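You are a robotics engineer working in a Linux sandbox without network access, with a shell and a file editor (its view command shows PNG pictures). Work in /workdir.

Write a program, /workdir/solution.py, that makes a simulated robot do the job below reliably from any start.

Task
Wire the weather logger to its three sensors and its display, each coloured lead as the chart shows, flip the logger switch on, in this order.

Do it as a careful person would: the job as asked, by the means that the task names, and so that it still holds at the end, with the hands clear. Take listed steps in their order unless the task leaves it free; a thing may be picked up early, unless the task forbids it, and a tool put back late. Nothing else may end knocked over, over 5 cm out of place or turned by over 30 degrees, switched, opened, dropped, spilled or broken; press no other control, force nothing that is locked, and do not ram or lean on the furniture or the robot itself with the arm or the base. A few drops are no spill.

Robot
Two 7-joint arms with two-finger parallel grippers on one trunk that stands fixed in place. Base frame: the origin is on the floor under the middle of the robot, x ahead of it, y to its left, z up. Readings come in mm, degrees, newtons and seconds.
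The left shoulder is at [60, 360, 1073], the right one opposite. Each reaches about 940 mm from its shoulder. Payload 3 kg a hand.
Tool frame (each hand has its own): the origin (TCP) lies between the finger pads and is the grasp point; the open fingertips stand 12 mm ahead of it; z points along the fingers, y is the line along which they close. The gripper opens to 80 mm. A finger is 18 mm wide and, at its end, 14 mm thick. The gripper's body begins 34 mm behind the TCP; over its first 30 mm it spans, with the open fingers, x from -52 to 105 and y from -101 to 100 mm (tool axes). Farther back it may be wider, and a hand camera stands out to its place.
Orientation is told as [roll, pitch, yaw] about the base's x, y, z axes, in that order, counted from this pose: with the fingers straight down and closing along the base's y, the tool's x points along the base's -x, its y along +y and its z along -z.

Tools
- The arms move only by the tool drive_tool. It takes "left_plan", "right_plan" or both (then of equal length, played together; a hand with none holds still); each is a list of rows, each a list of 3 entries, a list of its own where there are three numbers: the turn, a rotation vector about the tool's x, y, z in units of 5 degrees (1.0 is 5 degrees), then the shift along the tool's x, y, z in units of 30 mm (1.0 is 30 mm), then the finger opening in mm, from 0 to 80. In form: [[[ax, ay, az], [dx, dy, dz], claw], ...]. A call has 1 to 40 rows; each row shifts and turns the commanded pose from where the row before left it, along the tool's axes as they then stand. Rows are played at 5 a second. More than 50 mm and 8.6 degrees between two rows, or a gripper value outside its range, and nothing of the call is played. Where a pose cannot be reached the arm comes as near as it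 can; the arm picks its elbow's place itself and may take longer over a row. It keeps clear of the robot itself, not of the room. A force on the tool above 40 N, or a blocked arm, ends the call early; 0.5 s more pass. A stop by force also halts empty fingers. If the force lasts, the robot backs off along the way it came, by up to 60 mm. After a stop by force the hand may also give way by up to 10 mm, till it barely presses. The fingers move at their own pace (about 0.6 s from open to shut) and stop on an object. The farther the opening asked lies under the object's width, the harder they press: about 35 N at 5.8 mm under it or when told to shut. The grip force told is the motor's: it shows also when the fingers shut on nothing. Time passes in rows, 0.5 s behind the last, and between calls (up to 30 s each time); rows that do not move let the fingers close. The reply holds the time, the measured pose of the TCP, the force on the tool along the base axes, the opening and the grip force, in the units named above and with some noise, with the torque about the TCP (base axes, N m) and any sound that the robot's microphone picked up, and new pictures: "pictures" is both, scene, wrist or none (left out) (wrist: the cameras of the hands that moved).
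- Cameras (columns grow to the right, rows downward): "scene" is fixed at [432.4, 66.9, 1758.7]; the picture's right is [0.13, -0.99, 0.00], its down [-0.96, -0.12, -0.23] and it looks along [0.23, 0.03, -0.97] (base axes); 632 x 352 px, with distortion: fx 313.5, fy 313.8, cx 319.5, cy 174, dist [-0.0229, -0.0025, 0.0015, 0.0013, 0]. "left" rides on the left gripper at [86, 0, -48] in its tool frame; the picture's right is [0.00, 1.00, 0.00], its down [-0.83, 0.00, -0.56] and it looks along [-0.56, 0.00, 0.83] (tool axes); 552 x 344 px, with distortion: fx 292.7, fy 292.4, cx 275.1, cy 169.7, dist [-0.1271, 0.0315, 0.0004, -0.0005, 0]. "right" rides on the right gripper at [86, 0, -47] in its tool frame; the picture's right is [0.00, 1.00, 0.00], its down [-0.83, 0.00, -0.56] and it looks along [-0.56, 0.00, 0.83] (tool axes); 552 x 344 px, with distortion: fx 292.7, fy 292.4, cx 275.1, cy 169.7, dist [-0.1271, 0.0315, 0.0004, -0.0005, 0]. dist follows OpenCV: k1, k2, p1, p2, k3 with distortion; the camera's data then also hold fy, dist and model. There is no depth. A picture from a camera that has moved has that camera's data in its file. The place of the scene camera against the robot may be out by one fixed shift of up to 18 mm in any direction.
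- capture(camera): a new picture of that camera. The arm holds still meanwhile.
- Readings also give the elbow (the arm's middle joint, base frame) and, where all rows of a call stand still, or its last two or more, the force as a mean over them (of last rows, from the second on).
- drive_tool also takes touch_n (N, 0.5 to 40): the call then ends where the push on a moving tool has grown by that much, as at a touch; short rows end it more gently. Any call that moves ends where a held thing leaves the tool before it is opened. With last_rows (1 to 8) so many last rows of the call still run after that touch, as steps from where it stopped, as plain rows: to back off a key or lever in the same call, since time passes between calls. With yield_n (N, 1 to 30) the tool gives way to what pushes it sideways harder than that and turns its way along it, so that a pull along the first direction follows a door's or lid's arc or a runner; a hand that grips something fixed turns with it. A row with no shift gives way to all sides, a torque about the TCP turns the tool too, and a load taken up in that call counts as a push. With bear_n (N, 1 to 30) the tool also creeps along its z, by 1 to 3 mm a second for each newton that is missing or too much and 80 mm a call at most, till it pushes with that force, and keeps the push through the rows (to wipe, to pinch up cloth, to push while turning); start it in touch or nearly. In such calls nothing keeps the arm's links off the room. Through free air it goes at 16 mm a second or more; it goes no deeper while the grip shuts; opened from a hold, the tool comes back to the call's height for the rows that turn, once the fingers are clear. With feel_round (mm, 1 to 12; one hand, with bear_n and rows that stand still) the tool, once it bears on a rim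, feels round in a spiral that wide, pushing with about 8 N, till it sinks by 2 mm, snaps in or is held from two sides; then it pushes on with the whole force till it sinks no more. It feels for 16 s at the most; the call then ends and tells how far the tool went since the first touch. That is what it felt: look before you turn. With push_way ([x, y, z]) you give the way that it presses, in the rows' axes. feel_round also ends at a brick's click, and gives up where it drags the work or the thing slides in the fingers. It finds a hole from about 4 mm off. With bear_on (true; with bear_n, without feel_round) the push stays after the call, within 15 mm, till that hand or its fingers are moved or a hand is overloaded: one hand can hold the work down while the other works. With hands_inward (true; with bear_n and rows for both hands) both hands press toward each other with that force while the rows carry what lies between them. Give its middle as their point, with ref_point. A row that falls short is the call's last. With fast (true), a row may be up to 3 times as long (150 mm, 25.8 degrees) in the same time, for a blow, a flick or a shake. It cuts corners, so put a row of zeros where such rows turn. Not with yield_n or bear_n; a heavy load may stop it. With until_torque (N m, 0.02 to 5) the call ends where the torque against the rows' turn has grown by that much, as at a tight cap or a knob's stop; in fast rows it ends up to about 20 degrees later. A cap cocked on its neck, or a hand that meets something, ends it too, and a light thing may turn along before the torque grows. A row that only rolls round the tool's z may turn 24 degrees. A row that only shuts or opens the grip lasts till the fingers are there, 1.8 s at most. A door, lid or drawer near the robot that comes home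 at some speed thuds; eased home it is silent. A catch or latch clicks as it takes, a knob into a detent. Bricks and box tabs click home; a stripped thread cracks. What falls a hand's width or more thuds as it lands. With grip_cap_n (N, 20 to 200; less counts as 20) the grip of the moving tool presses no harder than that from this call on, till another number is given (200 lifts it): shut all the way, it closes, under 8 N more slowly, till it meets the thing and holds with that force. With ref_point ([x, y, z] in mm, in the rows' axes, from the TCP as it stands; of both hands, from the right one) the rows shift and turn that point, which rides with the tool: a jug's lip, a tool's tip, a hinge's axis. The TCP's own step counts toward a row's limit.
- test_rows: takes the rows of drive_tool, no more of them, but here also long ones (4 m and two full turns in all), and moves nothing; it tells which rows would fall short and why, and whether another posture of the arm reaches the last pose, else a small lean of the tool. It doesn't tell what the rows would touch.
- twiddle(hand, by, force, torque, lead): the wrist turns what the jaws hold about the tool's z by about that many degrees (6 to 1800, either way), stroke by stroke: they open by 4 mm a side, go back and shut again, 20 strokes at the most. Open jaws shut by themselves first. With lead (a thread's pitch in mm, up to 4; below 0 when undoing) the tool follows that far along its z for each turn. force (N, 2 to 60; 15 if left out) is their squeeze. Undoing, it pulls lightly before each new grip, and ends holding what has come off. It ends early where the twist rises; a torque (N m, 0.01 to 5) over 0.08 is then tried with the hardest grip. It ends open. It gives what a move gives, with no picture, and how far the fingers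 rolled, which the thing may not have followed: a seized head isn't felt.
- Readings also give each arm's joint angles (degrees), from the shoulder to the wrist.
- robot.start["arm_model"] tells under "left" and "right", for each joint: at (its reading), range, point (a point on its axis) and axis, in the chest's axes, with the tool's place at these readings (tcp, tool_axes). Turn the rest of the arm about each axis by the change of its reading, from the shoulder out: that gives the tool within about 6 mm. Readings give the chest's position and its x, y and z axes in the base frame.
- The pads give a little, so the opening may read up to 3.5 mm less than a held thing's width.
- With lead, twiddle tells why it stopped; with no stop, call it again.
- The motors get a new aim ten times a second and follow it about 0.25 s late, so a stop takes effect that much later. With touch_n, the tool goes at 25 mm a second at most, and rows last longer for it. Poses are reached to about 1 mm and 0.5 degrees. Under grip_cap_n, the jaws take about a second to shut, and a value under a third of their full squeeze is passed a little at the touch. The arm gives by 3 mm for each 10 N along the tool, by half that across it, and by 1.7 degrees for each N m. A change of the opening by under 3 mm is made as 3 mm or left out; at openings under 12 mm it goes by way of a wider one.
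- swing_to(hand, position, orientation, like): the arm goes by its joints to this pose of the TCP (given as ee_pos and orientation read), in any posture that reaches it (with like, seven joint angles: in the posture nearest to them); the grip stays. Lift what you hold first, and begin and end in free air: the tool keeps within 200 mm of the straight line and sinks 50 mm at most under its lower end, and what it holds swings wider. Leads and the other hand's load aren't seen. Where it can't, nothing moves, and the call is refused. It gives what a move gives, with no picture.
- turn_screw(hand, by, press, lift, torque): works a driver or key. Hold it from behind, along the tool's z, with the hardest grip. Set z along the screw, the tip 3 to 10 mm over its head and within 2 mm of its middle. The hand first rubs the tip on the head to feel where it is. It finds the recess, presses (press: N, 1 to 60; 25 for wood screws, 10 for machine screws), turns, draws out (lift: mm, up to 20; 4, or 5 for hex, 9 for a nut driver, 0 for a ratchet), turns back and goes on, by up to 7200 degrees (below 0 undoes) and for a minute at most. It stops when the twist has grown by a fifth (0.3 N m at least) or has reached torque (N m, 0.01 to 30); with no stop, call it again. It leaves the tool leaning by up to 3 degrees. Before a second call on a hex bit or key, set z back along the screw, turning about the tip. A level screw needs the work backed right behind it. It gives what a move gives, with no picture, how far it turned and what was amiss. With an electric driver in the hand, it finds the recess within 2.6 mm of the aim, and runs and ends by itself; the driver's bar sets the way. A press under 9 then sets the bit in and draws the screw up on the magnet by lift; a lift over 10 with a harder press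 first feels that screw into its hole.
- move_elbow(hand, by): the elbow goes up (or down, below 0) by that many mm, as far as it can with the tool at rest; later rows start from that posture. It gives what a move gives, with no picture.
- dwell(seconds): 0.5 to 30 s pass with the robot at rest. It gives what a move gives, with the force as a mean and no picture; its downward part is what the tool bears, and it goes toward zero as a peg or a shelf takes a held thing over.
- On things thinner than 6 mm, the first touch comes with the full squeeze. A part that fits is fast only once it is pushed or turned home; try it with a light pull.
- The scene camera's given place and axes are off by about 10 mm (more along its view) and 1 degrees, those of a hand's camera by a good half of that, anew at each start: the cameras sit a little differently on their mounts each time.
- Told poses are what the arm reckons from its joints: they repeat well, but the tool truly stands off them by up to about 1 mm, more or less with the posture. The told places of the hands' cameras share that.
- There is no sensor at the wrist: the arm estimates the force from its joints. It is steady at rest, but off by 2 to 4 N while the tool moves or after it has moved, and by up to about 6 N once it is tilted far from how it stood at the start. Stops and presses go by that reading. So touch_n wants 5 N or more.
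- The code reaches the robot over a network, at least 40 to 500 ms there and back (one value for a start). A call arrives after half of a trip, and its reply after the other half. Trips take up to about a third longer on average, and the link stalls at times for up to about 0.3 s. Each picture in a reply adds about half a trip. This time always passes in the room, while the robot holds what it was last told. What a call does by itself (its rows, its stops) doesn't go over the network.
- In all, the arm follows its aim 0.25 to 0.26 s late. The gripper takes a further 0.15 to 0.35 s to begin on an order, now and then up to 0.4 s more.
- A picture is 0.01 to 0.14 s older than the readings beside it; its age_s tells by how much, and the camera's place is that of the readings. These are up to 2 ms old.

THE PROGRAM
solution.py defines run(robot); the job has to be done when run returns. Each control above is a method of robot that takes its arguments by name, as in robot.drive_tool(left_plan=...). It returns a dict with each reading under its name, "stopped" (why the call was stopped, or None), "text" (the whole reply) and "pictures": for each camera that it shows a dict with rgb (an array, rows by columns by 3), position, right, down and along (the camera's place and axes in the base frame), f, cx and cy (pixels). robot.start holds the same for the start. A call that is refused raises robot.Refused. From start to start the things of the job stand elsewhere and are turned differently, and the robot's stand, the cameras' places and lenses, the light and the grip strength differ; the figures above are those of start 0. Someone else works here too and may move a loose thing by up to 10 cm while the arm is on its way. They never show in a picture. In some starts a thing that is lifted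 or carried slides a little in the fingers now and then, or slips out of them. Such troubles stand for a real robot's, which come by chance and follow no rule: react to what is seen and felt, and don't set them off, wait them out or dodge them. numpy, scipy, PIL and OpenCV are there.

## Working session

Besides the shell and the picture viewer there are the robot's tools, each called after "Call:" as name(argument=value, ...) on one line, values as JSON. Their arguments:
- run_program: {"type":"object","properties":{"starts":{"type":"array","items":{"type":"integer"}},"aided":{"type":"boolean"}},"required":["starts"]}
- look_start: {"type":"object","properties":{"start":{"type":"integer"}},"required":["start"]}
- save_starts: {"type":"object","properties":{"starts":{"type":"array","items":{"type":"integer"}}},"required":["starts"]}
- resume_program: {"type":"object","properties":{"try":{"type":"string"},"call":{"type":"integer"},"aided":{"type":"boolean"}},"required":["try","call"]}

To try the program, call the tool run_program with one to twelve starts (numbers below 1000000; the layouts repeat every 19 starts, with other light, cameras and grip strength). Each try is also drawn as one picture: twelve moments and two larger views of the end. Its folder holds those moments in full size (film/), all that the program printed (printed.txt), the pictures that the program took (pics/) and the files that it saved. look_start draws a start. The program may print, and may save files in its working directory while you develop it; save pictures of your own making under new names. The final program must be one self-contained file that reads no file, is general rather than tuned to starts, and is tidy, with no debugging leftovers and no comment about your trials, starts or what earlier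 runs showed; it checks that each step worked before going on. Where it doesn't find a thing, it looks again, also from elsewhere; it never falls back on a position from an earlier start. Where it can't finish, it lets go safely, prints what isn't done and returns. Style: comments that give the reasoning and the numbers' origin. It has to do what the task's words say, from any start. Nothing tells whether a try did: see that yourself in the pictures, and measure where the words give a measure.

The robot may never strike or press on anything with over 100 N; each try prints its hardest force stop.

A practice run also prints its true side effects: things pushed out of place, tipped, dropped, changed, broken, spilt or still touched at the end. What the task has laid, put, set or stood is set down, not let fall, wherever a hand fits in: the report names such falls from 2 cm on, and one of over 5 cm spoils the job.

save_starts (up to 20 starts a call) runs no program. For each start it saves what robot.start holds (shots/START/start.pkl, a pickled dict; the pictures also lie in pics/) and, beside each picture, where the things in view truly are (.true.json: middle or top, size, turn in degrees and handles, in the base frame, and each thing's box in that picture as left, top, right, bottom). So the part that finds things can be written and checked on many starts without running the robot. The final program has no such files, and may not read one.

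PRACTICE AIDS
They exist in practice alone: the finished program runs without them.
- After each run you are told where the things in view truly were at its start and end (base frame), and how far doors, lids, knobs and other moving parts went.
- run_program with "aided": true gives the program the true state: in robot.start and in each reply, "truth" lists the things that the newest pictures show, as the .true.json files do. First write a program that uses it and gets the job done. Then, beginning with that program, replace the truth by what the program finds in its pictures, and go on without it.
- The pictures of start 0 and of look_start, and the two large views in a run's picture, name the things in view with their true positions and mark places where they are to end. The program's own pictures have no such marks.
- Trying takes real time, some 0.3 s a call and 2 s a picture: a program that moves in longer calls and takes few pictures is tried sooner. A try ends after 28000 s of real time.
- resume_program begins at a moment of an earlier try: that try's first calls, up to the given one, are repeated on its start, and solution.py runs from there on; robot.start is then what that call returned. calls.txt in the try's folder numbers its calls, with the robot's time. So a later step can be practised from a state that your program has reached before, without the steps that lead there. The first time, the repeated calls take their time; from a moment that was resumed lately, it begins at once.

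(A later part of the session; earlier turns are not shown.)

```bash
cd /workdir && cat dev/p/a_head.py dev/p/b_robot.py dev/p/c_colour.py
```

```text
"""Wire the weather logger to its sensors and its display, then switch it on.

1. Find the logger, read the chart, and calibrate both hand cameras on the sockets and pads.
2. Lay the leads out in lanes, clear of the devices and of the loops that wired leads will make.
3. Take each plug, feel it into its socket and push it home: sensors first, then the display.
4. Check all eight plugs, slide the switch to ON and move the hands away.

Units are mm, degrees and newtons. Places are in the bench frame: its origin is on the table under
the middle of the logger's front, x points into the devices, y along their row to the left, z up.
A hand pose is (x, y, z, lean, heading): the hand leans back from the heading that it points along.
Sizes of the hand, the plugs and the devices were measured in hand-camera pictures.
"""
from collections import namedtuple
from contextlib import contextmanager
from itertools import product

import cv2
import numpy as np
from scipy import ndimage
from scipy.optimize import least_squares
from scipy.spatial import KDTree
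from scipy.spatial.transform import Rotation
from scipy.special import erf, expit

# A plug is a coloured box with a metal nose in front and a tapered boot behind.
# hole is the half width and half height of its socket, or the radius of a round one.
Kind = namedtuple('Kind', 'width height nose hole')
KINDS = {'blue': Kind(14, 12, 13, (6.35, 4.4)), 'yellow': Kind(14, 12, 13, (6.35, 4.4)),
         'red': Kind(12, 12, 14, (1.9,)), 'green': Kind(16, 10, 9, (6.5, 2.65))}
BODY = 26.0
BOOT, BOOT_RADII = 10.0, (4.0, 2.6)
CORD_RADIUS = 2.0
LEAD_SPAN = 400.0       # between the plug bodies of a lead that lies nearly straight

PORTS_Y = (75.0, 25.0, -25.0, -75.0)            # the logger's sockets, left to right
DEVICES_Y = (232.0, 150.0, -150.0, -232.0)      # wind, rain, temperature, display
ROW_END = 270.0
SOCKET_Z = 45.0
SOCKET_RIM = 0.95
BOX_TOP = 75.0                                  # height of the logger and of the devices' boxes
KNOB_OFF = np.array([27.0, -42.5, 85.0])        # middle of the switch's knob, a 16 mm cube
KNOB_TRAVEL = 22.0                              # to the right, where the lid reads ON

OPEN = 80.0
SIDES = {'left': 1, 'right': -1}


class Trouble(Exception):
    """A step did not work; the message says which."""


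# ---------------------------------------------------------------- geometry

def transform(axes, origin):
    matrix = np.eye(4)
    matrix[:3, :3], matrix[:3, 3] = axes, origin
    return matrix


def apply(matrix, points):
    return np.asarray(points, float) @ matrix[:3, :3].T + matrix[:3, 3]


def turn(order, angles):
    return Rotation.from_euler(order, angles, degrees=True).as_matrix()


FINGERS_DOWN = np.diag([-1.0, 1.0, -1.0])


def tool_matrix(pose):
    return transform(turn('yz', [-pose[3], pose[4]]) @ FINGERS_DOWN, pose[:3])


def orientation_of(tool):
    return Rotation.from_matrix(tool[:3, :3] @ FINGERS_DOWN).as_euler('xyz', degrees=True)


def direction(heading):
    return np.array([np.cos(np.radians(heading)), np.sin(np.radians(heading))])


def heading_of(vector):
    return np.degrees(np.arctan2(vector[1], vector[0]))


def wrapped(angle):
    return (angle + 180.0) % 360.0 - 180.0


def shifted(pose, x=0.0, y=0.0, z=0.0):
    return np.asarray(pose, float) + [x, y, z, 0.0, 0.0]


def grid(xs, ys, zs):
    """All combinations as an array of points; an axis with one value is dropped."""
    return np.stack(np.meshgrid(xs, ys, zs, indexing='ij'), -1).squeeze()


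# ---------------------------------------------------------------- arms and cameras

FAST, CARRY, SLOW = 36.0, 16.0, 4.0     # mm a row, at five rows a second
SWING = 7.0                             # degrees a row; 8.6 are allowed
ELBOW_UP = [0, -15, 0, 130, 0, 75, 0]   # joint angles of an arm that reaches straight ahead
GUARD_N = 15.0                          # well over the 2 to 4 N by which the force reading wanders


class View:
    """A hand camera's picture, placed by the current calibration."""

    def __init__(self, arm, picture):
        self.arm, self.raw, self.opening = arm, picture['rgb'], arm.opening
        self.tool_in_base = arm.rig.frame @ arm.tool
        self.lens = np.array([[picture['f'], 0, picture['cx']],
                              [0, picture.get('fy', picture['f']), picture['cy']], [0, 0, 1]])
        self.distortion = np.array(picture.get('dist', np.zeros(5)), float)

    @property
    def rgb(self):
        return np.float32(self.raw / self.arm.tint)

    @property
    def tool(self):
        return np.linalg.inv(self.arm.rig.frame) @ self.tool_in_base

    @property
    def camera(self):
        return self.tool @ self.arm.mount

    def project(self, points):
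        seen = apply(np.linalg.inv(self.camera), points)
        depth = np.maximum(seen[..., 2], 1.0)
        x, y = np.clip(seen[..., 0] / depth, -3, 3), np.clip(seen[..., 1] / depth, -3, 3)
        k1, k2, p1, p2, k3 = self.distortion
        r2 = x * x + y * y
        radial = 1 + r2 * (k1 + r2 * (k2 + r2 * k3))
        bent = np.stack([x * radial + 2 * p1 * x * y + p2 * (r2 + 2 * x * x),
                         y * radial + 2 * p2 * x * y + p1 * (r2 + 2 * y * y)], -1)
        return bent * np.diag(self.lens)[:2] + self.lens[:2, 2]

    def ray(self, pixel):
        flat = cv2.undistortPoints(np.array([[pixel]], float), self.lens, self.distortion)[0, 0]
        ray = self.camera[:3, :3] @ [*flat, 1.0]
        return ray / np.linalg.norm(ray)

    def sample(self, points, image=None):
        """The picture (or an image made from it) at a grid of points; NaN outside it."""
        image = np.float32(self.rgb if image is None else image)
        return cv2.remap(image, np.float32(self.project(points)), None, cv2.INTER_LINEAR,
                         borderValue=(np.nan,) * 4)


def camera_matrix(picture):
    axes = np.array([picture['right'], picture['down'], picture['along']], float).T
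    return transform(Rotation.from_matrix(axes).as_matrix(), picture['position'])


class Arm:
    """One arm with its hand and camera."""

    def __init__(self, rig, side):
        self.rig, self.side, self.sign = rig, side, SIDES[side]
        self.claw, self.tint = OPEN, np.ones(3)
        picture = rig.reply['pictures'].get(side) or self.picture()
        self.told_mount = np.linalg.inv(self.tool) @ camera_matrix(picture)
        self.mount = self.told_mount

    @property
    def tool(self):
        reply = self.rig.reply
        axes = turn('xyz', reply[self.side + '_orientation']) @ FINGERS_DOWN
        return np.linalg.inv(self.rig.frame) @ transform(axes, reply[self.side + '_ee_pos'])

    @property
    def pose(self):
        tool = self.tool
        _, pitch, yaw = orientation_of(tool)
        return np.array([*tool[:3, 3], -pitch, yaw])

    @property
    def opening(self):
        return self.rig.reply[self.side + '_opening']

    @property
    def force(self):
        return self.rig.frame[:3, :3].T @ self.rig.reply[self.side + '_ft_force']

    def picture(self):
        return self.rig.robot.capture(camera=self.side)['pictures'][self.side]

    def look(self):
        return View(self, self.picture())

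    def rows(self, poses, pace=FAST, swing=SWING):
        """Rows that lead from where the hand stands through the poses."""
        rows, before = [], self.tool
        for pose in steps([self.pose, *poses], pace, swing):
            after = tool_matrix(pose)
            step = np.linalg.inv(before) @ after
            twist = Rotation.from_matrix(step[:3, :3]).as_rotvec(degrees=True)
            rows.append([(twist / 5).tolist(), (step[:3, 3] / 30).tolist(), self.claw])
            before = after
        return rows

    def still(self, count):
        return [[[0, 0, 0], [0, 0, 0], self.claw]] * count

    def reaches(self, poses):
        plan = {self.side + '_plan': self.rows(poses, pace=300, swing=50)}
        return 'fall short' not in self.rig.robot.test_rows(**plan)['text']

    def is_at(self, pose):
        off = self.pose - pose
        return np.linalg.norm(off[:3]) < 3.0 and np.abs(off[3:]).max() < 3.0

    def move(self, *poses, pace=FAST, **options):
        """Go through the poses; tells whether the last was reached."""
        self.rig.drive({self: self.rows(poses, pace)}, **options)
        return not self.rig.reply['stopped'] and self.is_at(poses[-1])

    def settle(self, pose, within=0.3):
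        """Creep onto a pose: a single move lands up to 1 mm off, and full corrections overshoot."""
        for _ in range(4):
            off = pose - self.pose
            if np.linalg.norm(off[:3]) < within:
                break
            self.move(self.pose + 0.7 * off)

    def elbow_is_up(self):
        return np.abs(np.subtract(self.rig.reply[self.side + '_joint angles'], ELBOW_UP)).max() < 40

    def swing(self, pose):
        """Go to a pose in free air by the joints, and end with the elbow up."""
        tool = self.rig.frame @ tool_matrix(pose)
        self.rig.reply = self.rig.robot.swing_to(hand=self.side, position=tool[:3, 3].tolist(),
                                                 orientation=orientation_of(tool).tolist(), like=ELBOW_UP)

    def grip(self, opening):
        self.claw = float(opening)
        self.rig.drive({self: self.still(2)})
        return self.opening


def steps(poses, pace, swing=SWING):
    """Poses along straight legs, at most pace mm and swing degrees apart."""
    result = []
    for start, end in zip(poses, poses[1:]):
        leg = np.asarray(end, float) - start
        count = int(np.ceil(max(np.linalg.norm(leg[:3]) / pace, np.linalg.norm(leg[3:]) / swing, 1)))
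        result += [start + leg * (i + 1) / count for i in range(count)]
    return result


class Rig:
    """The robot, its newest readings, the place of the bench frame and how far the job has come."""

    def __init__(self, robot):
        self.robot, self.reply, self.frame = robot, robot.start, np.eye(4)
        self.arms = self.left, self.right = Arm(self, 'left'), Arm(self, 'right')
        self.wired = set()      # plugs seen to be home
        self.failed = []        # pairs of a plug and a hold that did not work on it

    def drive(self, plans, **options):
        """Play the arms' rows together, 40 to a call, and a still row for the arms to come to rest."""
        length = max(map(len, plans.values())) + 1
        plans = {arm.side + '_plan': rows + arm.still(length - len(rows)) for arm, rows in plans.items()}
        for first in range(0, length, 40):
            part = {name: rows[first:first + 40] for name, rows in plans.items()}
            self.reply = self.robot.drive_tool(**part, **options)
            if self.reply['stopped']:
                break

    def move_both(self, left_pose, right_pose):
        self.drive({self.left: self.left.rows([left_pose]), self.right: self.right.rows([right_pose])})

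    def look_both(self, x, y, z, lean, toe_in=0.0, apart=270.0):
        """A picture from each hand. The hands are 205 mm wide, so 270 mm apart they are clear."""
        self.move_both((x, y + apart / 2, z, lean, -toe_in), (x, y - apart / 2, z, lean, toe_in))
        return [arm.look() for arm in self.arms]


# ---------------------------------------------------------------- colours

# Hue (degrees), its tolerance and the least saturation, which is about 0.12 under that of a plug
# in glare. The wood has a hue near 35 and a saturation under 0.4.
HUES = {'red': (0, 14, 0.35), 'yellow': (48, 11, 0.5), 'green': (135, 35, 0.3), 'blue': (224, 18, 0.4),
        'knob': (23, 11, 0.6), 'logger': (215, 22, 0.25)}


def colour_mask(rgb, name, saturation=None):
    hue, tolerance, usual = HUES[name]
    saturation = saturation or usual
    hsv = cv2.cvtColor(np.nan_to_num(np.float32(rgb)) / 255, cv2.COLOR_RGB2HSV)
    return ((np.abs(wrapped(hsv[..., 0] - hue)) < tolerance) & (hsv[..., 1] > saturation)
            & (hsv[..., 1] * hsv[..., 2] > 0.08))


def blobs(mask, least):
    """The connected parts of a mask that have at least so many cells, largest first."""
    labels, _ = ndimage.label(mask, np.ones((3, 3)))
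    sizes = np.bincount(labels.ravel())[1:]
    return [labels == i + 1 for i in np.argsort(-sizes) if sizes[i] >= least]
```

```bash
cd /workdir && cat dev/p/g_handling.py | head -400
```

```text
# ---------------------------------------------------------------- getting about and looking over the table

REST = {'left': (-240, 500, 320, -15, 0), 'right': (-200, -370, 320, -15, 0)}
FREE_X = -135.0         # this far from the devices the hand has room to turn any way
# The loose plugs, the places that each colour covers, and the plugs that are in their sockets.
Scene = namedtuple('Scene', 'plugs cords wired')


def raised(pose, height=ABOVE_ALL):
    """A pose higher up and a little backward, as the sensors' heads overhang."""
    rise = max(0.0, height - pose[2])
    return shifted(pose, *-0.15 * rise * direction(pose[4]), rise)


def leaning(pose, lean):
    return np.array([*pose[:3], lean, pose[4]])


def rest(arm):
    """Take a hand up and out of the other's way, and leave its arm in the same posture each time."""
    pose = REST[arm.side]
    if not arm.is_at(pose) and not arm.move(raised(arm.pose), pose):
        # A swing frees a joint that is at its end, but it needs room round the hand.
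        arm.move(shifted(arm.pose, x=min(0.0, FREE_X - 40 - arm.pose[0])), touch_n=GUARD_N)
        arm.move(raised(arm.pose), touch_n=GUARD_N)
        if arm.pose[2] < 150 or np.linalg.norm(arm.force) > GUARD_N:
            raise Trouble(f'the {arm.side} hand cannot rise')
    if not (arm.is_at(pose) and arm.elbow_is_up()):
        arm.swing(pose)


def way_in(arm, poses, opening):
    """A way from rest to the first pose, after which the arm can follow the others; or None.

    Coming straight down near the shoulder may tip the elbow over, till a joint ends. The second
    way comes down farther out and then across, still above the leads.
    """
    outside = np.array([FREE_X - 15, 0.75 * REST[arm.side][1], 110, -25, 0])
    for way in ([raised(poses[0]), poses[0]], [outside, poses[0]]):
        if clearance([arm.pose, *way], opening) > 6 and arm.reaches([*way, *poses[1:]]):
            return way
    return None


def travel(arm, way, opening):
    arm.claw = float(opening)
    if not arm.move(*way) and not arm.move(way[-1], touch_n=GUARD_N):
        raise Trouble(f'the {arm.side} hand did not get to its place')


def survey(rig, wanted):
    """Look over the table, from more places if fewer plugs show than wanted (a count for each colour)."""
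    sightings, cords = [], {colour: np.zeros(TABLE.shape[:2], bool) for colour in KINDS}
    for x, left_y, right_y in ((-240, 500, 0), (-190, 330, -120), (-290, 680, 110)):
        views = []
        for arm, y in zip(rig.arms, (left_y, right_y)):
            travel(arm, [(x, y, *REST[arm.side][2:])], arm.claw)
            views.append(arm.look())
            rest(arm)
        for view, colour in product(views, KINDS):
            cords[colour] |= lead_cells(view, colour, CORD_RADIUS)
            sightings += [(abs(plug.y - view.camera[1, 3]), plug) for plug in find_plugs(view, colour)]
        plugs = []
        for _, plug in sorted(sightings):       # the view from nearest overhead counts
            if all(other.colour != plug.colour or apart(other, plug) > BODY for other in plugs):
                plugs.append(plug)
        if all(sum(plug.colour == colour for plug in plugs) >= count for colour, count in wanted.items()):
            break
    return Scene(plugs, {colour: TABLE[cells] for colour, cells in cords.items()}, list(rig.wired))


def apart(one, other):
    return np.hypot(one.x - other.x, one.y - other.y)


def plugs_of(scene, colour):
    """A lead's loose plugs from right to left."""
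    return sorted((plug for plug in scene.plugs if plug.colour == colour), key=lambda plug: plug.y)


def other_cords(scene, colour):
    return np.concatenate([cells for other, cells in scene.cords.items() if other != colour])


def solids_round(scene, plug):
    """All plugs but this one, as things to keep the hand off."""
    others = [other for other in scene.plugs if other.colour != plug.colour or apart(other, plug) > BODY]
    return [solid for other in others + scene.wired for solid in plug_solids(other)]


@contextmanager
def attempt(rig):
    """A step that may fail. Either way it ends with the hands empty and at rest, ready to look again."""
    try:
        yield
    except (Trouble, rig.robot.Refused) as trouble:
        print('Setback:', trouble)
        for arm in rig.arms:
            put_down(arm)
            if arm.pose[2] < ABOVE_ALL:     # gently, in case a cord has caught on a finger
                arm.move(raised(arm.pose), touch_n=GUARD_N)
    for arm in rig.arms:
        rest(arm)


@contextmanager
def trying(rig, plug, hold):
    """Note a hold that fails on a plug, so that another one is chosen while the plug lies there."""
    rig.failed.append((plug, hold))
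    yield
    rig.failed.pop()


def untried(rig, plug, holds):
    failed = [hold for other, hold in rig.failed if other.colour == plug.colour and apart(other, plug) < 6]
    return [hold for hold in holds if hold not in failed]


# ---------------------------------------------------------------- moving plugs

# How the hand holds a plug: turned from its heading, leaning, with the TCP so far behind the body's
# middle, the fingertips so high above the table, and opened so much wider than it beforehand.
Grasp = namedtuple('Grasp', 'turn lean back gap slack')
# At 32 degrees the hand passes under the sensors' heads while its camera still clears the table;
# 8 mm back leaves the fingers clear of the device when the plug is home.
WIRING_GRASPS = [Grasp(0, 32, 8, 1.4, slack) for slack in (12, 7)]
# Just to move a plug any hold will do; at 5 mm the fingertips stay above a cord that lies beside it.
MOVING_GRASPS = [Grasp(turn_by, lean, 0, gap, slack)
                 for gap, slack in ((1.5, 12), (5.0, 7)) for lean in (0, 30) for turn_by in (0, 180)]
# Last come holds at either end of the body, for a plug whose other end is hemmed in.
MOVING_GRASPS += [Grasp(turn_by, lean, back, 1.5, 7) for turn_by, lean in ((0, 0), (180, 33)) for back in (-9, 9)]
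# Lean, distance beyond the plug and height of the shut fingertips; the last passes over a screw tab.
RAKES = ((10, 13, 4.0), (24, 11, 4.0), (33, 7, 4.0), (33, 6, 6.6))
LIFT = 22.0             # enough to pass over another plug
# A place on a plug's route. The wrist turns best with the hand upright, so a route may ask for that.
Stop = namedtuple('Stop', 'x y heading lift upright', defaults=(LIFT, False))


def hand_pose(x, y, heading, grasp):
    """Where the hand holds a plug that lies on the table."""
    lean = np.radians(grasp.lean)
    tip = 9 * np.sin(lean) + 12 * np.cos(lean)      # how far the fingers' lowest edge is under the TCP
    return np.array([*([x, y] - grasp.back * direction(heading)), grasp.gap + tip, grasp.lean,
                     wrapped(heading + grasp.turn)])


def hand_way(grasp, route):
    return [leaning(shifted(hand_pose(*stop[:3], grasp), z=stop.lift), 0 if stop.upright else grasp.lean)
            for stop in route]


def descent(plug, grasp):
    """The pose from which a plug is measured, a pose just over it, and the grasp itself.

    An upright hand measures best, which matters for wiring; a leaning one needs less room.
    """
    pose = hand_pose(plug.x, plug.y, plug.heading, grasp)
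    upright = grasp in WIRING_GRASPS or grasp.lean == 0
    return [leaning(shifted(pose, z=80), 0) if upright else raised(pose, 95), shifted(pose, z=25), pose]


def has_room(scene, plug, grasp):
    """Whether the hand can come down on a plug without touching a fixture, a plug or a cord."""
    poses, opening = descent(plug, grasp), KINDS[plug.colour].width + grasp.slack
    along, across, _ = np.abs((other_cords(scene, plug.colour) - poses[-1][:3]) @ turn('z', plug.heading)).T
    # Fingers that stay above the cords mind only one that runs over the plug itself.
    reach = opening / 2 + 15 if grasp.gap < 2 * CORD_RADIUS else 4
    if ((along < 11) & (across < reach)).sum() > 8:
        return False
    return clearance(poses, opening, solids_round(scene, plug)) > 3.0


def choose_grasp(arms, scene, plug, grasps, route):
    """The first arm, grasp and way in by which a plug can be taken along a route; or None."""
    for grasp in untried(arms[0].rig, plug, grasps):
        poses, opening = descent(plug, grasp) + hand_way(grasp, route), KINDS[plug.colour].width + grasp.slack
        headings = np.array(poses)[:, 4]
        wraps = np.abs(headings).max() > 170 or np.abs(np.diff(headings)).max() > 180
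        if wraps or not has_room(scene, plug, grasp) or clearance(poses[2:], opening) < 2.0:
            continue
        for arm in arms:
            way = way_in(arm, poses, opening)
            if way:
                return arm, grasp, way
    return None


def measure(arm, plug):
    """A plug as it shows from close by. It may have been moved while the hand was on its way."""
    overlap, seen = fit_plug(arm.look(), plug)
    if overlap < GOOD_OVERLAP or apart(seen, plug) > 12 or abs(seen.heading - plug.heading) > 12:
        raise Trouble(f'the {plug.colour} plug is not where it was')
    return seen


def check_held(arm, colour):
    """A plug held by its sides keeps the fingers 0.8 mm under its width apart."""
    if abs(arm.opening - (KINDS[colour].width - 0.8)) > 1.2:
        raise Trouble(f'the {colour} plug is not held by its sides (opening {arm.opening:.1f} mm)')


def pick(plug, arm, grasp, way):
    """Take hold of a plug; gives how much higher the hand stands than it was meant to."""
    opening = KINDS[plug.colour].width + grasp.slack
    with trying(arm.rig, plug, grasp):
        travel(arm, way, opening)
        _, over, pose = descent(measure(arm, plug), grasp)
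        if not (clearance([arm.pose, over, pose], opening) > 1.0
                and arm.move(over, pace=CARRY) and arm.move(pose, touch_n=GUARD_N)):
            raise Trouble(f'no room for the fingers at the {plug.colour} plug')
        if grasp in WIRING_GRASPS:
            arm.settle(pose)
        arm.grip(0)
        check_held(arm, plug.colour)
    return arm.pose[2] - pose[2]


def carry(arm, colour, way, **options):
    for pose in way:
        arrived = arm.move(pose, pace=CARRY, **options)
        check_held(arm, colour)
        if not arrived and not arm.move(pose, touch_n=GUARD_N):
            raise Trouble(f'the hand was stopped while carrying the {colour} plug')


def put_down(arm):
    """Lay down what the hand holds, if anything, away from the devices."""
    if arm.claw == 0 and arm.opening > 3:
        x, y, z, lean, heading = arm.pose
        if x > FREE_X and y < ROW_END and z > SOCKET_Z:
            arm.move((FREE_X + 15, y, z, lean, heading), touch_n=2 * GUARD_N)
        low = hand_pose(*arm.pose[[0, 1, 4]], Grasp(0, lean, 0, 2.0, 0))
        arm.move(low, touch_n=GUARD_N)
        arm.grip(arm.opening + 9)
        arm.move(shifted(arm.pose, z=30), pace=CARRY)


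def shift_plug(rig, scene, plug, *route):
    """Lay a plug down in a free place at the end of a route; tells whether there was a way to."""
    route = [Stop(plug.x, plug.y, plug.heading), *route]
    there = plug._replace(x=route[-1].x, y=route[-1].y, heading=route[-1].heading)
    grasps = [grasp for grasp in MOVING_GRASPS if has_room(scene, there, grasp)]
    choice = choose_grasp(rig.arms if plug.y + there.y > 0 else rig.arms[::-1], scene, plug, grasps, route)
    if choice:
        arm, grasp, _ = choice
        pick(plug, *choice)
        carry(arm, plug.colour, hand_way(grasp, route), touch_n=GUARD_N)    # the dragged cord may snag
        put_down(arm)
    return bool(choice)


def rake_way(plug, lean, beyond, gap):
    """Poses to look at a plug, to come down behind it, and to draw it out."""
    body, *_, nose = plug_parts(plug.colour)
    far_side = apply(plug_matrix(plug), body + nose)[:, 0].max()
    start = hand_pose(far_side + beyond, plug.y, 0, Grasp(0, lean, 0, gap, 0))
    end = hand_pose(FREE_X + 12, plug.y, 0, Grasp(0, 10, 0, 4.5, 0))
    return [np.array([-85, plug.y, 100, 0, 0]), shifted(start, x=-20, z=35), shifted(start, z=12), start, end]


def rake_plug(rig, scene, plug):
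    """Draw a plug away from the devices with shut fingers; tells whether there was a way to.

    A hand that closes on a plug lying along the row stands out 103 mm toward the devices. Facing
    them it is slim, so it can reach behind the plug.
    """
    if plug.x < FREE_X + 10:
        return False
    for style, arm in product(untried(rig, plug, RAKES), rig.arms if plug.y > 0 else rig.arms[::-1]):
        poses = rake_way(plug, *style)
        if clearance(poses, 0) < 2.5 or clearance(poses[2:4], 0, solids_round(scene, plug)) < 1:
            continue
        way = way_in(arm, poses, 0)
        if way:
            with trying(rig, plug, style):
                travel(arm, way, 0)
                _, near, *stroke = rake_way(measure(arm, plug), *style)
                if not (arm.move(near, pace=CARRY) and arm.move(*stroke, touch_n=GUARD_N)):
                    raise Trouble(f'the hand touched something at the {plug.colour} plug')
            arm.move(shifted(arm.pose, x=8, z=10))
            return True
    return False


def tow_plug(rig, scene, plug):
    """Move a plug that can't be taken by pulling on its lead's other plug; tells whether there was a way to."""
    other = max(plugs_of(scene, plug.colour), key=lambda other: apart(other, plug))
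    if other == plug:
        return False
    straight = heading_of([other.x - plug.x, other.y - plug.y])
    # A plug in front of the devices is best drawn out aslant; elsewhere its lead keeps to its lane.
    for slant, by in product((35, 15, 0) if plug.y < ROW_END + 50 else (0, 10), (80, 45)):
        heading = wrapped(straight + np.sign(straight) * slant)
        x, y = [plug.x, plug.y] + (LEAD_SPAN + by) * direction(heading)
        if x > TABLE[0, 0, 0] + 60 and y > TABLE[0, 0, 1] + 60:
            if shift_plug(rig, scene, other, Stop(x, y, heading)):
                return True
    return False


LANES_X = (-290.0, -220.0, -150.0, -80.0)       # 70 mm apart, which leaves room for the fingers
ASIDE_Y = ROW_END + 110.0                       # where the trailing plug of a lead laid aside ends


def is_crossed(scene, colour):
    """Whether another lead touches this one in front of the devices."""
    own = scene.cords[colour]
    return (KDTree(other_cords(scene, colour)).query(own[own[:, 1] < ROW_END])[0] < 2.5).any()


def lay_aside(rig, scene, colour, lane):
    """One step toward pulling a lead out to the left by its left plug; tells whether one was open."""
    plugs, middle = plugs_of(scene, colour), np.median(scene.cords[colour][:, 1])
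    if not plugs or plugs[-1].y < middle:
        return False
    right, left = plugs[0], plugs[-1]
    # The right plug would follow its cord and hook a lead that crosses it, unless it starts farther out.
    if right.y < middle and right.x > lane + 30 and is_crossed(scene, colour):
        if shift_plug(rig, scene, right, Stop(lane, right.y + 30, -110)) or rake_plug(rig, scene, right):
            return True
    past_the_row = Stop(min(left.x, lane), max(left.y, ASIDE_Y), left.heading)
    if any(shift_plug(rig, scene, left, past_the_row, Stop(lane, ASIDE_Y + LEAD_SPAN + more, 90))
           for more in (0, -40, 45)):
        return True
    # By the row's end only a hand that leans to the left fits, and it doesn't reach the lane's end.
    if ROW_END < left.y < ASIDE_Y + 20 and shift_plug(rig, scene, left, Stop(left.x, ASIDE_Y + 50, left.heading)):
        return True
    return rake_plug(rig, scene, left)


def loosen(rig, scene, colour):
    """Work on a lead's right end where its left plug can't be got at; tells whether there was a way to."""
    plugs = plugs_of(scene, colour)
    if len(plugs) == 1:     # the other one is hidden, at the far end of the cord
        x, y, _ = max(scene.cords[colour], key=lambda cell: abs(cell[1] - plugs[0].y))
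        plugs.append(plugs[0]._replace(x=x, y=y))
    return bool(plugs) and (tow_plug(rig, scene, plugs[-1]) or rake_plug(rig, scene, plugs[0]))


def clear_front(rig):
    """Lay the leads side by side on the bare table left of the devices.

    Where they lie at first, the loops of wired leads would lie over the others and trap them.
    """
    lanes = {}
    for _ in range(20):
        with attempt(rig):
            scene = survey(rig, dict.fromkeys(KINDS, 2))
            if not all(len(cells) for cells in scene.cords.values()):
                raise Trouble('not all leads show')
            lanes = lanes or dict(zip(sorted(KINDS, key=lambda c: scene.cords[c][:, 0].mean()), LANES_X))
            waiting = [colour for colour in lanes if (scene.cords[colour][:, 1] < ROW_END + 40).sum() > 150]
            if not waiting:
                return
            if not (any(lay_aside(rig, scene, colour, lanes[colour]) for colour in waiting)
                    or any(loosen(rig, scene, colour) for colour in waiting)):
                rig.failed.clear()
                raise Trouble('no way to move the leads in front of the devices')
    raise Trouble('the leads could not be laid aside')
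```

```bash
cd /workdir && cat dev/p/d_bench.py dev/p/e_space.py dev/p/f_leads.py
```

```text
# ---------------------------------------------------------------- finding and calibrating the bench

# The lower outer corner of a pad's camera-side face in the tool frame; y counts from the pad's inner face.
PAD_CORNER = np.array([9.0, 9.3, 10.0])


def knob_pixel(view):
    """The switch's knob is the orange patch with the logger's blue round it."""
    logger = colour_mask(view.rgb, 'logger')
    for blob in blobs(ndimage.binary_opening(colour_mask(view.rgb, 'knob')), 30)[:12]:
        ring = ndimage.binary_dilation(blob, iterations=8) & ~ndimage.binary_dilation(blob, iterations=2)
        if logger[ring].mean() > 0.35:
            return np.argwhere(blob).mean(0)[::-1]
    return None


def find_logger(rig):
    """Put the bench frame roughly in place, by the knob as both hands see it from high up."""
    rig.frame = np.eye(4)
    for x, y, lean in ((450, 0, 10), (500, 120, 10), (500, -120, 10), (420, 0, -15), (520, 0, 25)):
        views = rig.look_both(x, y, 1070, lean, apart=340)
        pixels = [knob_pixel(view) for view in views]
        if any(pixel is None for pixel in pixels):
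            continue
        across = [np.eye(3) - np.outer(v.ray(p), v.ray(p)) for v, p in zip(views, pixels)]
        eyes = [view.camera[:3, 3] for view in views]
        knob = np.linalg.solve(sum(across), sum(a @ eye for a, eye in zip(across, eyes)))
        if np.linalg.norm(across[0] @ (knob - eyes[0])) < 15:
            rig.frame = transform(np.eye(3), knob - KNOB_OFF)
            return
    raise Trouble('the logger was not found')


def chart_sheet(view):
    """The space behind the devices, face on: rows count upward, columns to the right.

    Most of it is the chart's white paper, which also gives the camera's colour cast.
    """
    points = grid([220], np.arange(300, -300, -1.0), np.arange(200, 520.0)).transpose(1, 0, 2)
    paper = np.nanmedian(view.sample(points[:, 100:-100], view.raw), (0, 1))
    view.arm.tint = paper / paper.mean()
    return view.sample(points)


def chart_orders(sheet):
    """The leads' colours from left to right at the devices and at the logger, or None.

    The chart stands behind the devices and shows them as they stand: each coloured line runs
    from a device at the top down to a port of the logger.
    """
    masks = {}
    for colour in KINDS:
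        parts = blobs(colour_mask(sheet, colour, saturation=0.25), 120)     # thin lines blur pale
        if not parts:
            return None
        masks[colour] = np.any(parts, 0)
    # The logger is drawn in blue too, so the other three lines tell where the lines end.
    heights = [np.flatnonzero(mask.any(1)) for colour, mask in masks.items() if colour != 'blue']
    low, high = int(np.median([h[0] for h in heights])), int(np.median([h[-1] for h in heights]))
    orders = []
    for band in (slice(high - 25, high - 8), slice(low + 20, low + 30)):
        columns = {colour: np.nonzero(mask[band])[1] for colour, mask in masks.items()}
        if any(len(c) < 15 or c.std() > 10 for c in columns.values()):
            return None
        orders.append(sorted(columns, key=lambda colour: np.median(columns[colour])))
    return orders


def read_chart(rig):
    """For each colour, the nominal places of its device's socket and of its port."""
    readings = []
    for x, z, lean in ((-150, 430, 35), (-190, 450, 35), (-120, 460, 30), (-160, 390, 45)):
        for view in rig.look_both(x, 0, z, lean, toe_in=15, apart=290):
            orders = chart_orders(chart_sheet(view))
            if orders and orders in readings:       # two pictures have to agree
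                devices, ports = orders
                return {colour: np.array([[0, y, SOCKET_Z], [0, PORTS_Y[ports.index(colour)], SOCKET_Z]])
                        for colour, y in zip(devices, DEVICES_Y)}
            readings.append(orders)
    raise Trouble('the chart could not be read')


def socket_shapes(hole, y, z, blur):
    """A socket's opening and the opening with its rim, as soft masks."""
    def shape(grown):
        if len(hole) == 1:
            return 0.5 + 0.5 * erf((hole[0] + grown - np.hypot(y, z)) / blur)
        return ((1 + erf((hole[0] + grown - np.abs(y)) / blur))
                * (1 + erf((hole[1] + grown - np.abs(z)) / blur)) / 4)
    return shape(0.0), shape(SOCKET_RIM)


def socket_scores(view, place, hole, reach, cell):
    """For a socket at each offset within reach of a place: the share of the patch that it explains."""
    half = np.round((np.array([hole[0], hole[-1]]) + 4.0) / cell).astype(int)
    span = half + int(round(reach / cell))
    patch = view.sample(place + grid([0], *(np.arange(-n, n + 1) * cell for n in span)))
    y, z = np.meshgrid(*(np.arange(-n, n + 1) * cell for n in half), indexing='ij')
    shapes = [np.ones(y.size)] + [s.ravel() for s in socket_shapes(hole, y, z, 0.7)]
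    mean, *kernels = np.float32(np.linalg.qr(np.array(shapes).T)[0].T.reshape(3, *y.shape))

    def match(image, kernel):
        return cv2.matchTemplate(np.float32(image), np.ascontiguousarray(kernel), cv2.TM_CCORR)

    hidden = match(np.isnan(patch[..., 0]), np.ones_like(mean)) > 0.5
    planes = np.nan_to_num(patch - 100).transpose(2, 0, 1)
    explained = sum(match(plane, kernel) ** 2 for plane in planes for kernel in kernels)
    total = sum(match(plane ** 2, np.ones_like(mean)) - match(plane, mean) ** 2 for plane in planes)
    return np.where(hidden, 0.0, explained / (total + 20.0 * y.size))     # 20: plain patches score nothing


def find_socket(view, place, hole, reach):
    """Where on its face the socket near a place shows, or None."""
    cell = 0.2
    scores = socket_scores(view, place, hole, reach, cell)
    best = np.array(np.unravel_index(scores.argmax(), scores.shape))
    if scores.max() < 0.55 or best.min() == 0 or best.max() == len(scores) - 1:
        return None
    return place + [0, *(best - len(scores) // 2) * cell]


def align_roughly(rig, views, sockets):
    """Shift the bench frame till the row of sockets lies on what the pictures show.

    Gives each picture's own remaining offset, as the cameras are not calibrated yet.
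    """
    cell, trials = 0.5, []
    for x in np.arange(-21, 22, 3.0):
        maps = [sum(ndimage.maximum_filter(socket_scores(view, place + [x, 0, 0], hole, 25, cell), 5) ** 2
                    for place, hole in sockets) for view in views]
        offsets = [[0, *(np.array(np.unravel_index(m.argmax(), m.shape)) - len(m) // 2) * cell] for m in maps]
        trials.append((sum(m.max() for m in maps), x, np.array(offsets)))
    _, x, offsets = max(trials, key=lambda trial: trial[0])
    common = np.median(offsets, 0)
    rig.frame = rig.frame @ transform(np.eye(3), common + [x, 0, 0])
    return offsets - common


def pad_corners(view):
    """Pairs of a pad's corner in the tool frame and its pixel: dark against finger and table."""
    cell, pairs = 0.1, []
    offsets = np.arange(-220, 221) * cell
    for side in (1, -1):
        corner = (PAD_CORNER + [0, view.opening / 2, 0]) * [1, side, 1]
        grey = view.sample(apply(view.tool, corner + grid([0], side * offsets, offsets))).mean(-1)
        grey = np.nan_to_num(grey, nan=np.nanmedian(grey))
        # Steps in brightness across the outer edge and across the lower edge, each averaged
        # over the length of its edge that lies next to the corner.
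        outward = np.roll(ndimage.uniform_filter1d(ndimage.gaussian_filter1d(grey, 4, 0, order=1), 90, 1), 55, 1)
        downward = np.roll(ndimage.uniform_filter1d(ndimage.gaussian_filter1d(grey, 4, 1, order=1), 60, 0), 40, 0)
        inside = np.roll(ndimage.uniform_filter(grey, (60, 90)), (40, 55), (0, 1))
        scores = (np.minimum(outward, downward) / (inside + 10))[100:-100, 100:-100]
        i, j = np.add(np.unravel_index(scores.argmax(), scores.shape), 100)
        i, j = i - 6 + outward[i - 6:i + 7, j].argmax(), j - 6 + downward[i, j - 6:j + 7].argmax()
        if scores.max() > 0.02:
            pairs.append((corner, view.project(apply(view.tool, corner + [0, side * offsets[i], offsets[j]]))))
    return pairs


def adjust(rig, sockets, sightings, pads):
    """Fit the bench frame and both cameras' mounts to the sockets and pads seen."""
    frame = rig.frame

    def misfit(values):
        rig.frame = frame @ transform(turn('z', values[3]), values[:3])
        for arm, change in zip(rig.arms, values[4:].reshape(2, 6)):
            arm.mount = arm.told_mount @ transform(turn('xyz', change[3:]), change[:3])
        errors = [view.project(sockets[i][0]) - pixel for view, i, pixel in sightings]
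        errors += [2 * (view.project(apply(view.tool, corner)) - pixel) for view, corner, pixel in pads]
        # The mounts are told to about 6 mm and 0.6 degrees, the sightings good to about 0.4 px.
        return np.concatenate(errors + [0.4 * values[4:] / np.tile([6, 6, 6, 0.6, 0.6, 0.6], 2)])

    fit = least_squares(misfit, np.zeros(16), loss='soft_l1', f_scale=0.7)
    return np.median(np.abs(misfit(fit.x)))


def calibrate(rig, wiring):
    """Place the bench frame and the hand cameras to about half a millimetre."""
    sockets = [(place, KINDS[colour].hole) for colour, places in wiring.items() for place in places]
    views, pads = [], []
    for nudge in (0, 20, -20):
        for x, y, z in ((-150, 0, 160), (-100, 130, 125), (-100, -130, 125)):
            views += rig.look_both(x - abs(nudge), y + nudge, z, 22)
        offsets = align_roughly(rig, views, sockets)
        for x, y in ((-330, 40), (-350, 70)):       # the pads against the bare near part of the table
            pads += [(view, *pair) for view in rig.look_both(x + nudge, y, 100, -22) for pair in pad_corners(view)]
        error = np.inf
        for reach in (5.0, 2.5):
            found = [(view, i, find_socket(view, place + offset, hole, reach))
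                     for view, offset in zip(views, offsets) for i, (place, hole) in enumerate(sockets)]
            sightings = [(view, i, view.project(place)) for view, i, place in found if place is not None]
            if any(sum(view.arm is arm for view, *_ in seen) < least
                   for arm in rig.arms for seen, least in ((sightings, 8), (pads, 3))):
                break
            error, offsets = adjust(rig, sockets, sightings, pads), 0 * offsets
        if error < 0.6:
            return
    raise Trouble('the sockets could not be measured')


# ---------------------------------------------------------------- what is in the hand's way

# An upright box: its lower and upper bounds, grown sideways by a radius (which makes cylinders).
Solid = namedtuple('Solid', 'low high radius')


def column(x, y, radius, bottom, top):
    return Solid((x, y, bottom), (x, y, top), radius)


FIXTURES = [
    Solid((0, -103, 0), (110, 103, BOX_TOP), 0),                            # logger
    *(Solid((0, y - 34, 0), (68, y + 34, BOX_TOP), 0) for y in DEVICES_Y),
    *(Solid((-24, y - 11, 0), (0, y + 11, 4), 0) for y in (0, *DEVICES_Y)),  # screw tabs
    column(34, DEVICES_Y[0], 8, 0, 155), column(34, DEVICES_Y[0], 48, 155, 182),  # wind mast and cups
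    column(34, DEVICES_Y[1], 33, 0, 146),                                   # rain funnel
    column(34, DEVICES_Y[2], 32, 0, 133),                                   # radiation shield
    Solid((22, DEVICES_Y[3] - 40, 0), (40, DEVICES_Y[3] + 40, 163), 0),     # display
    Solid((165, -260, 0), (300, 260, 600), 0),                              # chart
]
ABOVE_ALL = 225.0       # a TCP height at which the hand clears every device by 25 mm


def finger_boxes(opening):
    """Bounds in the tool frame of each finger's tip and of its thicker root."""
    return [((-9, side * opening / 2, back), (9, side * (opening / 2 + thick), front))
            for side in (1, -1) for thick, back, front in ((14, -6, 12), (27, -34, -6))]


HAND_BOXES = [((-20, -103, -60), (20, 103, -34)), ((-31, -103, -110), (31, 103, -60)),  # body
              ((-52, -16, -81), (-31, 16, -46)),                                        # box on its front
              ((70, -16, -95), (96, 16, -51)), ((96, -16, -95), (108, 16, -69)),        # camera
              ((-45, -97, -200), (45, 45, -110))]                                       # wrist


def clearance(poses, opening, solids=()):
    """The least gap that the hand leaves to the fixtures and to more solids on its way through poses."""
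    hand = np.concatenate([
        grid(*(np.linspace(a, b, int(abs(b - a) / 16) + 2) for a, b in zip(*box))).reshape(-1, 3)
        for box in HAND_BOXES + finger_boxes(opening)])
    points = np.concatenate([apply(tool_matrix(pose), hand) for pose in [poses[0], *steps(poses, 12.0)]])
    least = np.inf
    for low, high, radius in [*FIXTURES, *solids]:
        out = np.maximum(np.maximum(low - points, points - high), 0)
        least = min(least, np.hypot(np.maximum(np.hypot(*out.T[:2]) - radius, 0), out[:, 2]).min())
    return least


# ---------------------------------------------------------------- seeing the leads

Plug = namedtuple('Plug', 'colour x y z heading')       # the middle of its body, and the way its nose points
TABLE = grid(np.arange(-440, 100.0), np.arange(-300, 900.0), [0])     # the work area in 1 mm cells
GOOD_OVERLAP = 0.68                     # true plugs reach 0.75 to 0.95


def plug_matrix(plug):
    return transform(turn('z', plug.heading), plug[1:4])


def plug_solids(plug):
    spots = apply(plug_matrix(plug), grid([-12, 0, 10, 20], [0], [0]))
    return [column(x, y, 8, 0, z + 6) for x, y, z in spots]


def plug_parts(colour):
    """Corners in the plug's own frame of its body, its boot, the start of its cord, and its metal nose."""
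    def ring(x, radius):
        return [(x, *radius * direction(angle)) for angle in range(0, 360, 45)]

    def box(rear, front, half_width, half_height):
        return list(product((rear, front), (-half_width, half_width), (-half_height, half_height)))

    kind, end = KINDS[colour], BODY / 2
    return [box(-end, end, kind.width / 2, kind.height / 2),
            ring(-end, BOOT_RADII[0]) + ring(-end - BOOT, BOOT_RADII[1]),
            ring(-end, CORD_RADIUS) + ring(-end - BOOT - 12, CORD_RADIUS),
            box(end, end + kind.nose, kind.hole[0], kind.hole[-1])]


def outline(view, corners):
    pixels = view.project(corners)
    return pixels[cv2.convexHull(np.float32(pixels), returnPoints=False)[:, 0]]


def covered(view, shapes):
    """The pixels that convex shapes, each given by its corners, cover."""
    mask = np.zeros(view.raw.shape[:2], np.uint8)
    for corners in shapes:
        cv2.fillConvexPoly(mask, np.int32(np.round(outline(view, corners))), 1)
    return mask > 0


def fingers_in(view):
    shapes = [apply(view.tool, list(product(*zip(*box)))) for box in finger_boxes(view.opening)]
    return ndimage.binary_dilation(covered(view, shapes), iterations=2)


def depth_inside(polygon, pixels):
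    """How far each pixel lies inside a convex polygon."""
    edges = np.roll(polygon, -1, 0) - polygon
    normals = edges[:, ::-1] * [-1, 1] / (np.linalg.norm(edges, axis=1, keepdims=True) + 1e-9)
    return (pixels @ normals.T - (polygon * normals).sum(1)).min(1)


def fit_plug(view, plug):
    """Shift and turn a plug till its outline covers its colour; gives the overlap (0 to 1) and the plug."""
    def moved(values):
        return plug._replace(x=values[0], y=values[1], heading=wrapped(values[2]))

    def cover(values):
        place = plug_matrix(moved(values))
        *parts, nose = [depth_inside(outline(view, apply(place, part)), pixels) for part in shapes]
        inside = np.max(parts, 0)
        if nose_in_front:
            inside = np.minimum(inside, -nose)
        return expit((inside + values[-1]) / soft)      # the last value takes up the mask's own bias

    shapes, mask = plug_parts(plug.colour), np.float32(colour_mask(view.rgb, plug.colour))
    nose_in_front = apply(np.linalg.inv(plug_matrix(plug)), view.camera[:3, 3])[0] > BODY / 2
    hidden = np.any([fingers_in(view), *(colour_mask(view.rgb, c) for c in KINDS if c != plug.colour)], 0)
    values = np.array([plug.x, plug.y, plug.heading, 0.0])
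    for soft, margin in ((2.0, 16), (0.6, 6)):          # in pixels: first a wide catch, then sharp
        near = covered(view, [apply(plug_matrix(moved(values)), part) for part in shapes[:2]])
        near = ndimage.binary_dilation(near, iterations=margin) & ~hidden
        if not near.any():
            return 0.0, plug
        pixels, seen = np.argwhere(near)[:, ::-1], ndimage.gaussian_filter(mask, 1.6 * soft)[near]
        values = least_squares(lambda v: np.append(cover(v) - seen, 2 * v[-1]), values, max_nfev=20).x
    model, seen = cover(values) > 0.5, seen > 0.5
    return (model & seen).sum() / ((model | seen).sum() + 1.0), moved(values)


def lead_cells(view, colour, height):
    """The cells of the table over which, at some height, a lead's colour shows."""
    seen = view.sample(TABLE + [0, 0, height], colour_mask(view.rgb, colour) & ~fingers_in(view)) > 0.5
    past_the_row = np.minimum(TABLE[..., 1], view.camera[1, 3]) > ROW_END
    return seen & ((TABLE[..., 0] < -3) | past_the_row)


def find_plugs(view, colour):
    """The loose plugs of a colour that a view shows whole."""
    cells, found = lead_cells(view, colour, 7), []
    # A disc of 9 mm fits into a plug's body, but not into the 4 mm cord.
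    disc = cv2.getStructuringElement(cv2.MORPH_ELLIPSE, (9, 9))
    for blob in blobs(cv2.morphologyEx(np.uint8(cells), cv2.MORPH_OPEN, disc), 150)[:4]:
        middle = TABLE[blob].mean(0)
        axis = np.linalg.svd(TABLE[blob] - middle, full_matrices=False)[2][0]
        around = TABLE[cells] - middle
        beyond = around[np.abs(np.linalg.norm(around, axis=1) - 33) < 13]       # 20 to 46 mm out
        if (beyond @ axis).sum() > 0:                                           # the cord leaves at the rear
            axis = -axis
        overlap, plug = fit_plug(view, Plug(colour, *middle[:2], KINDS[colour].height / 2, heading_of(axis)))
        ends = view.sample(np.array([[middle + 30 * axis, middle - 30 * axis]]), fingers_in(view))
        if overlap > GOOD_OVERLAP and (ends == 0).all():
            found.append(plug)
    return found
```

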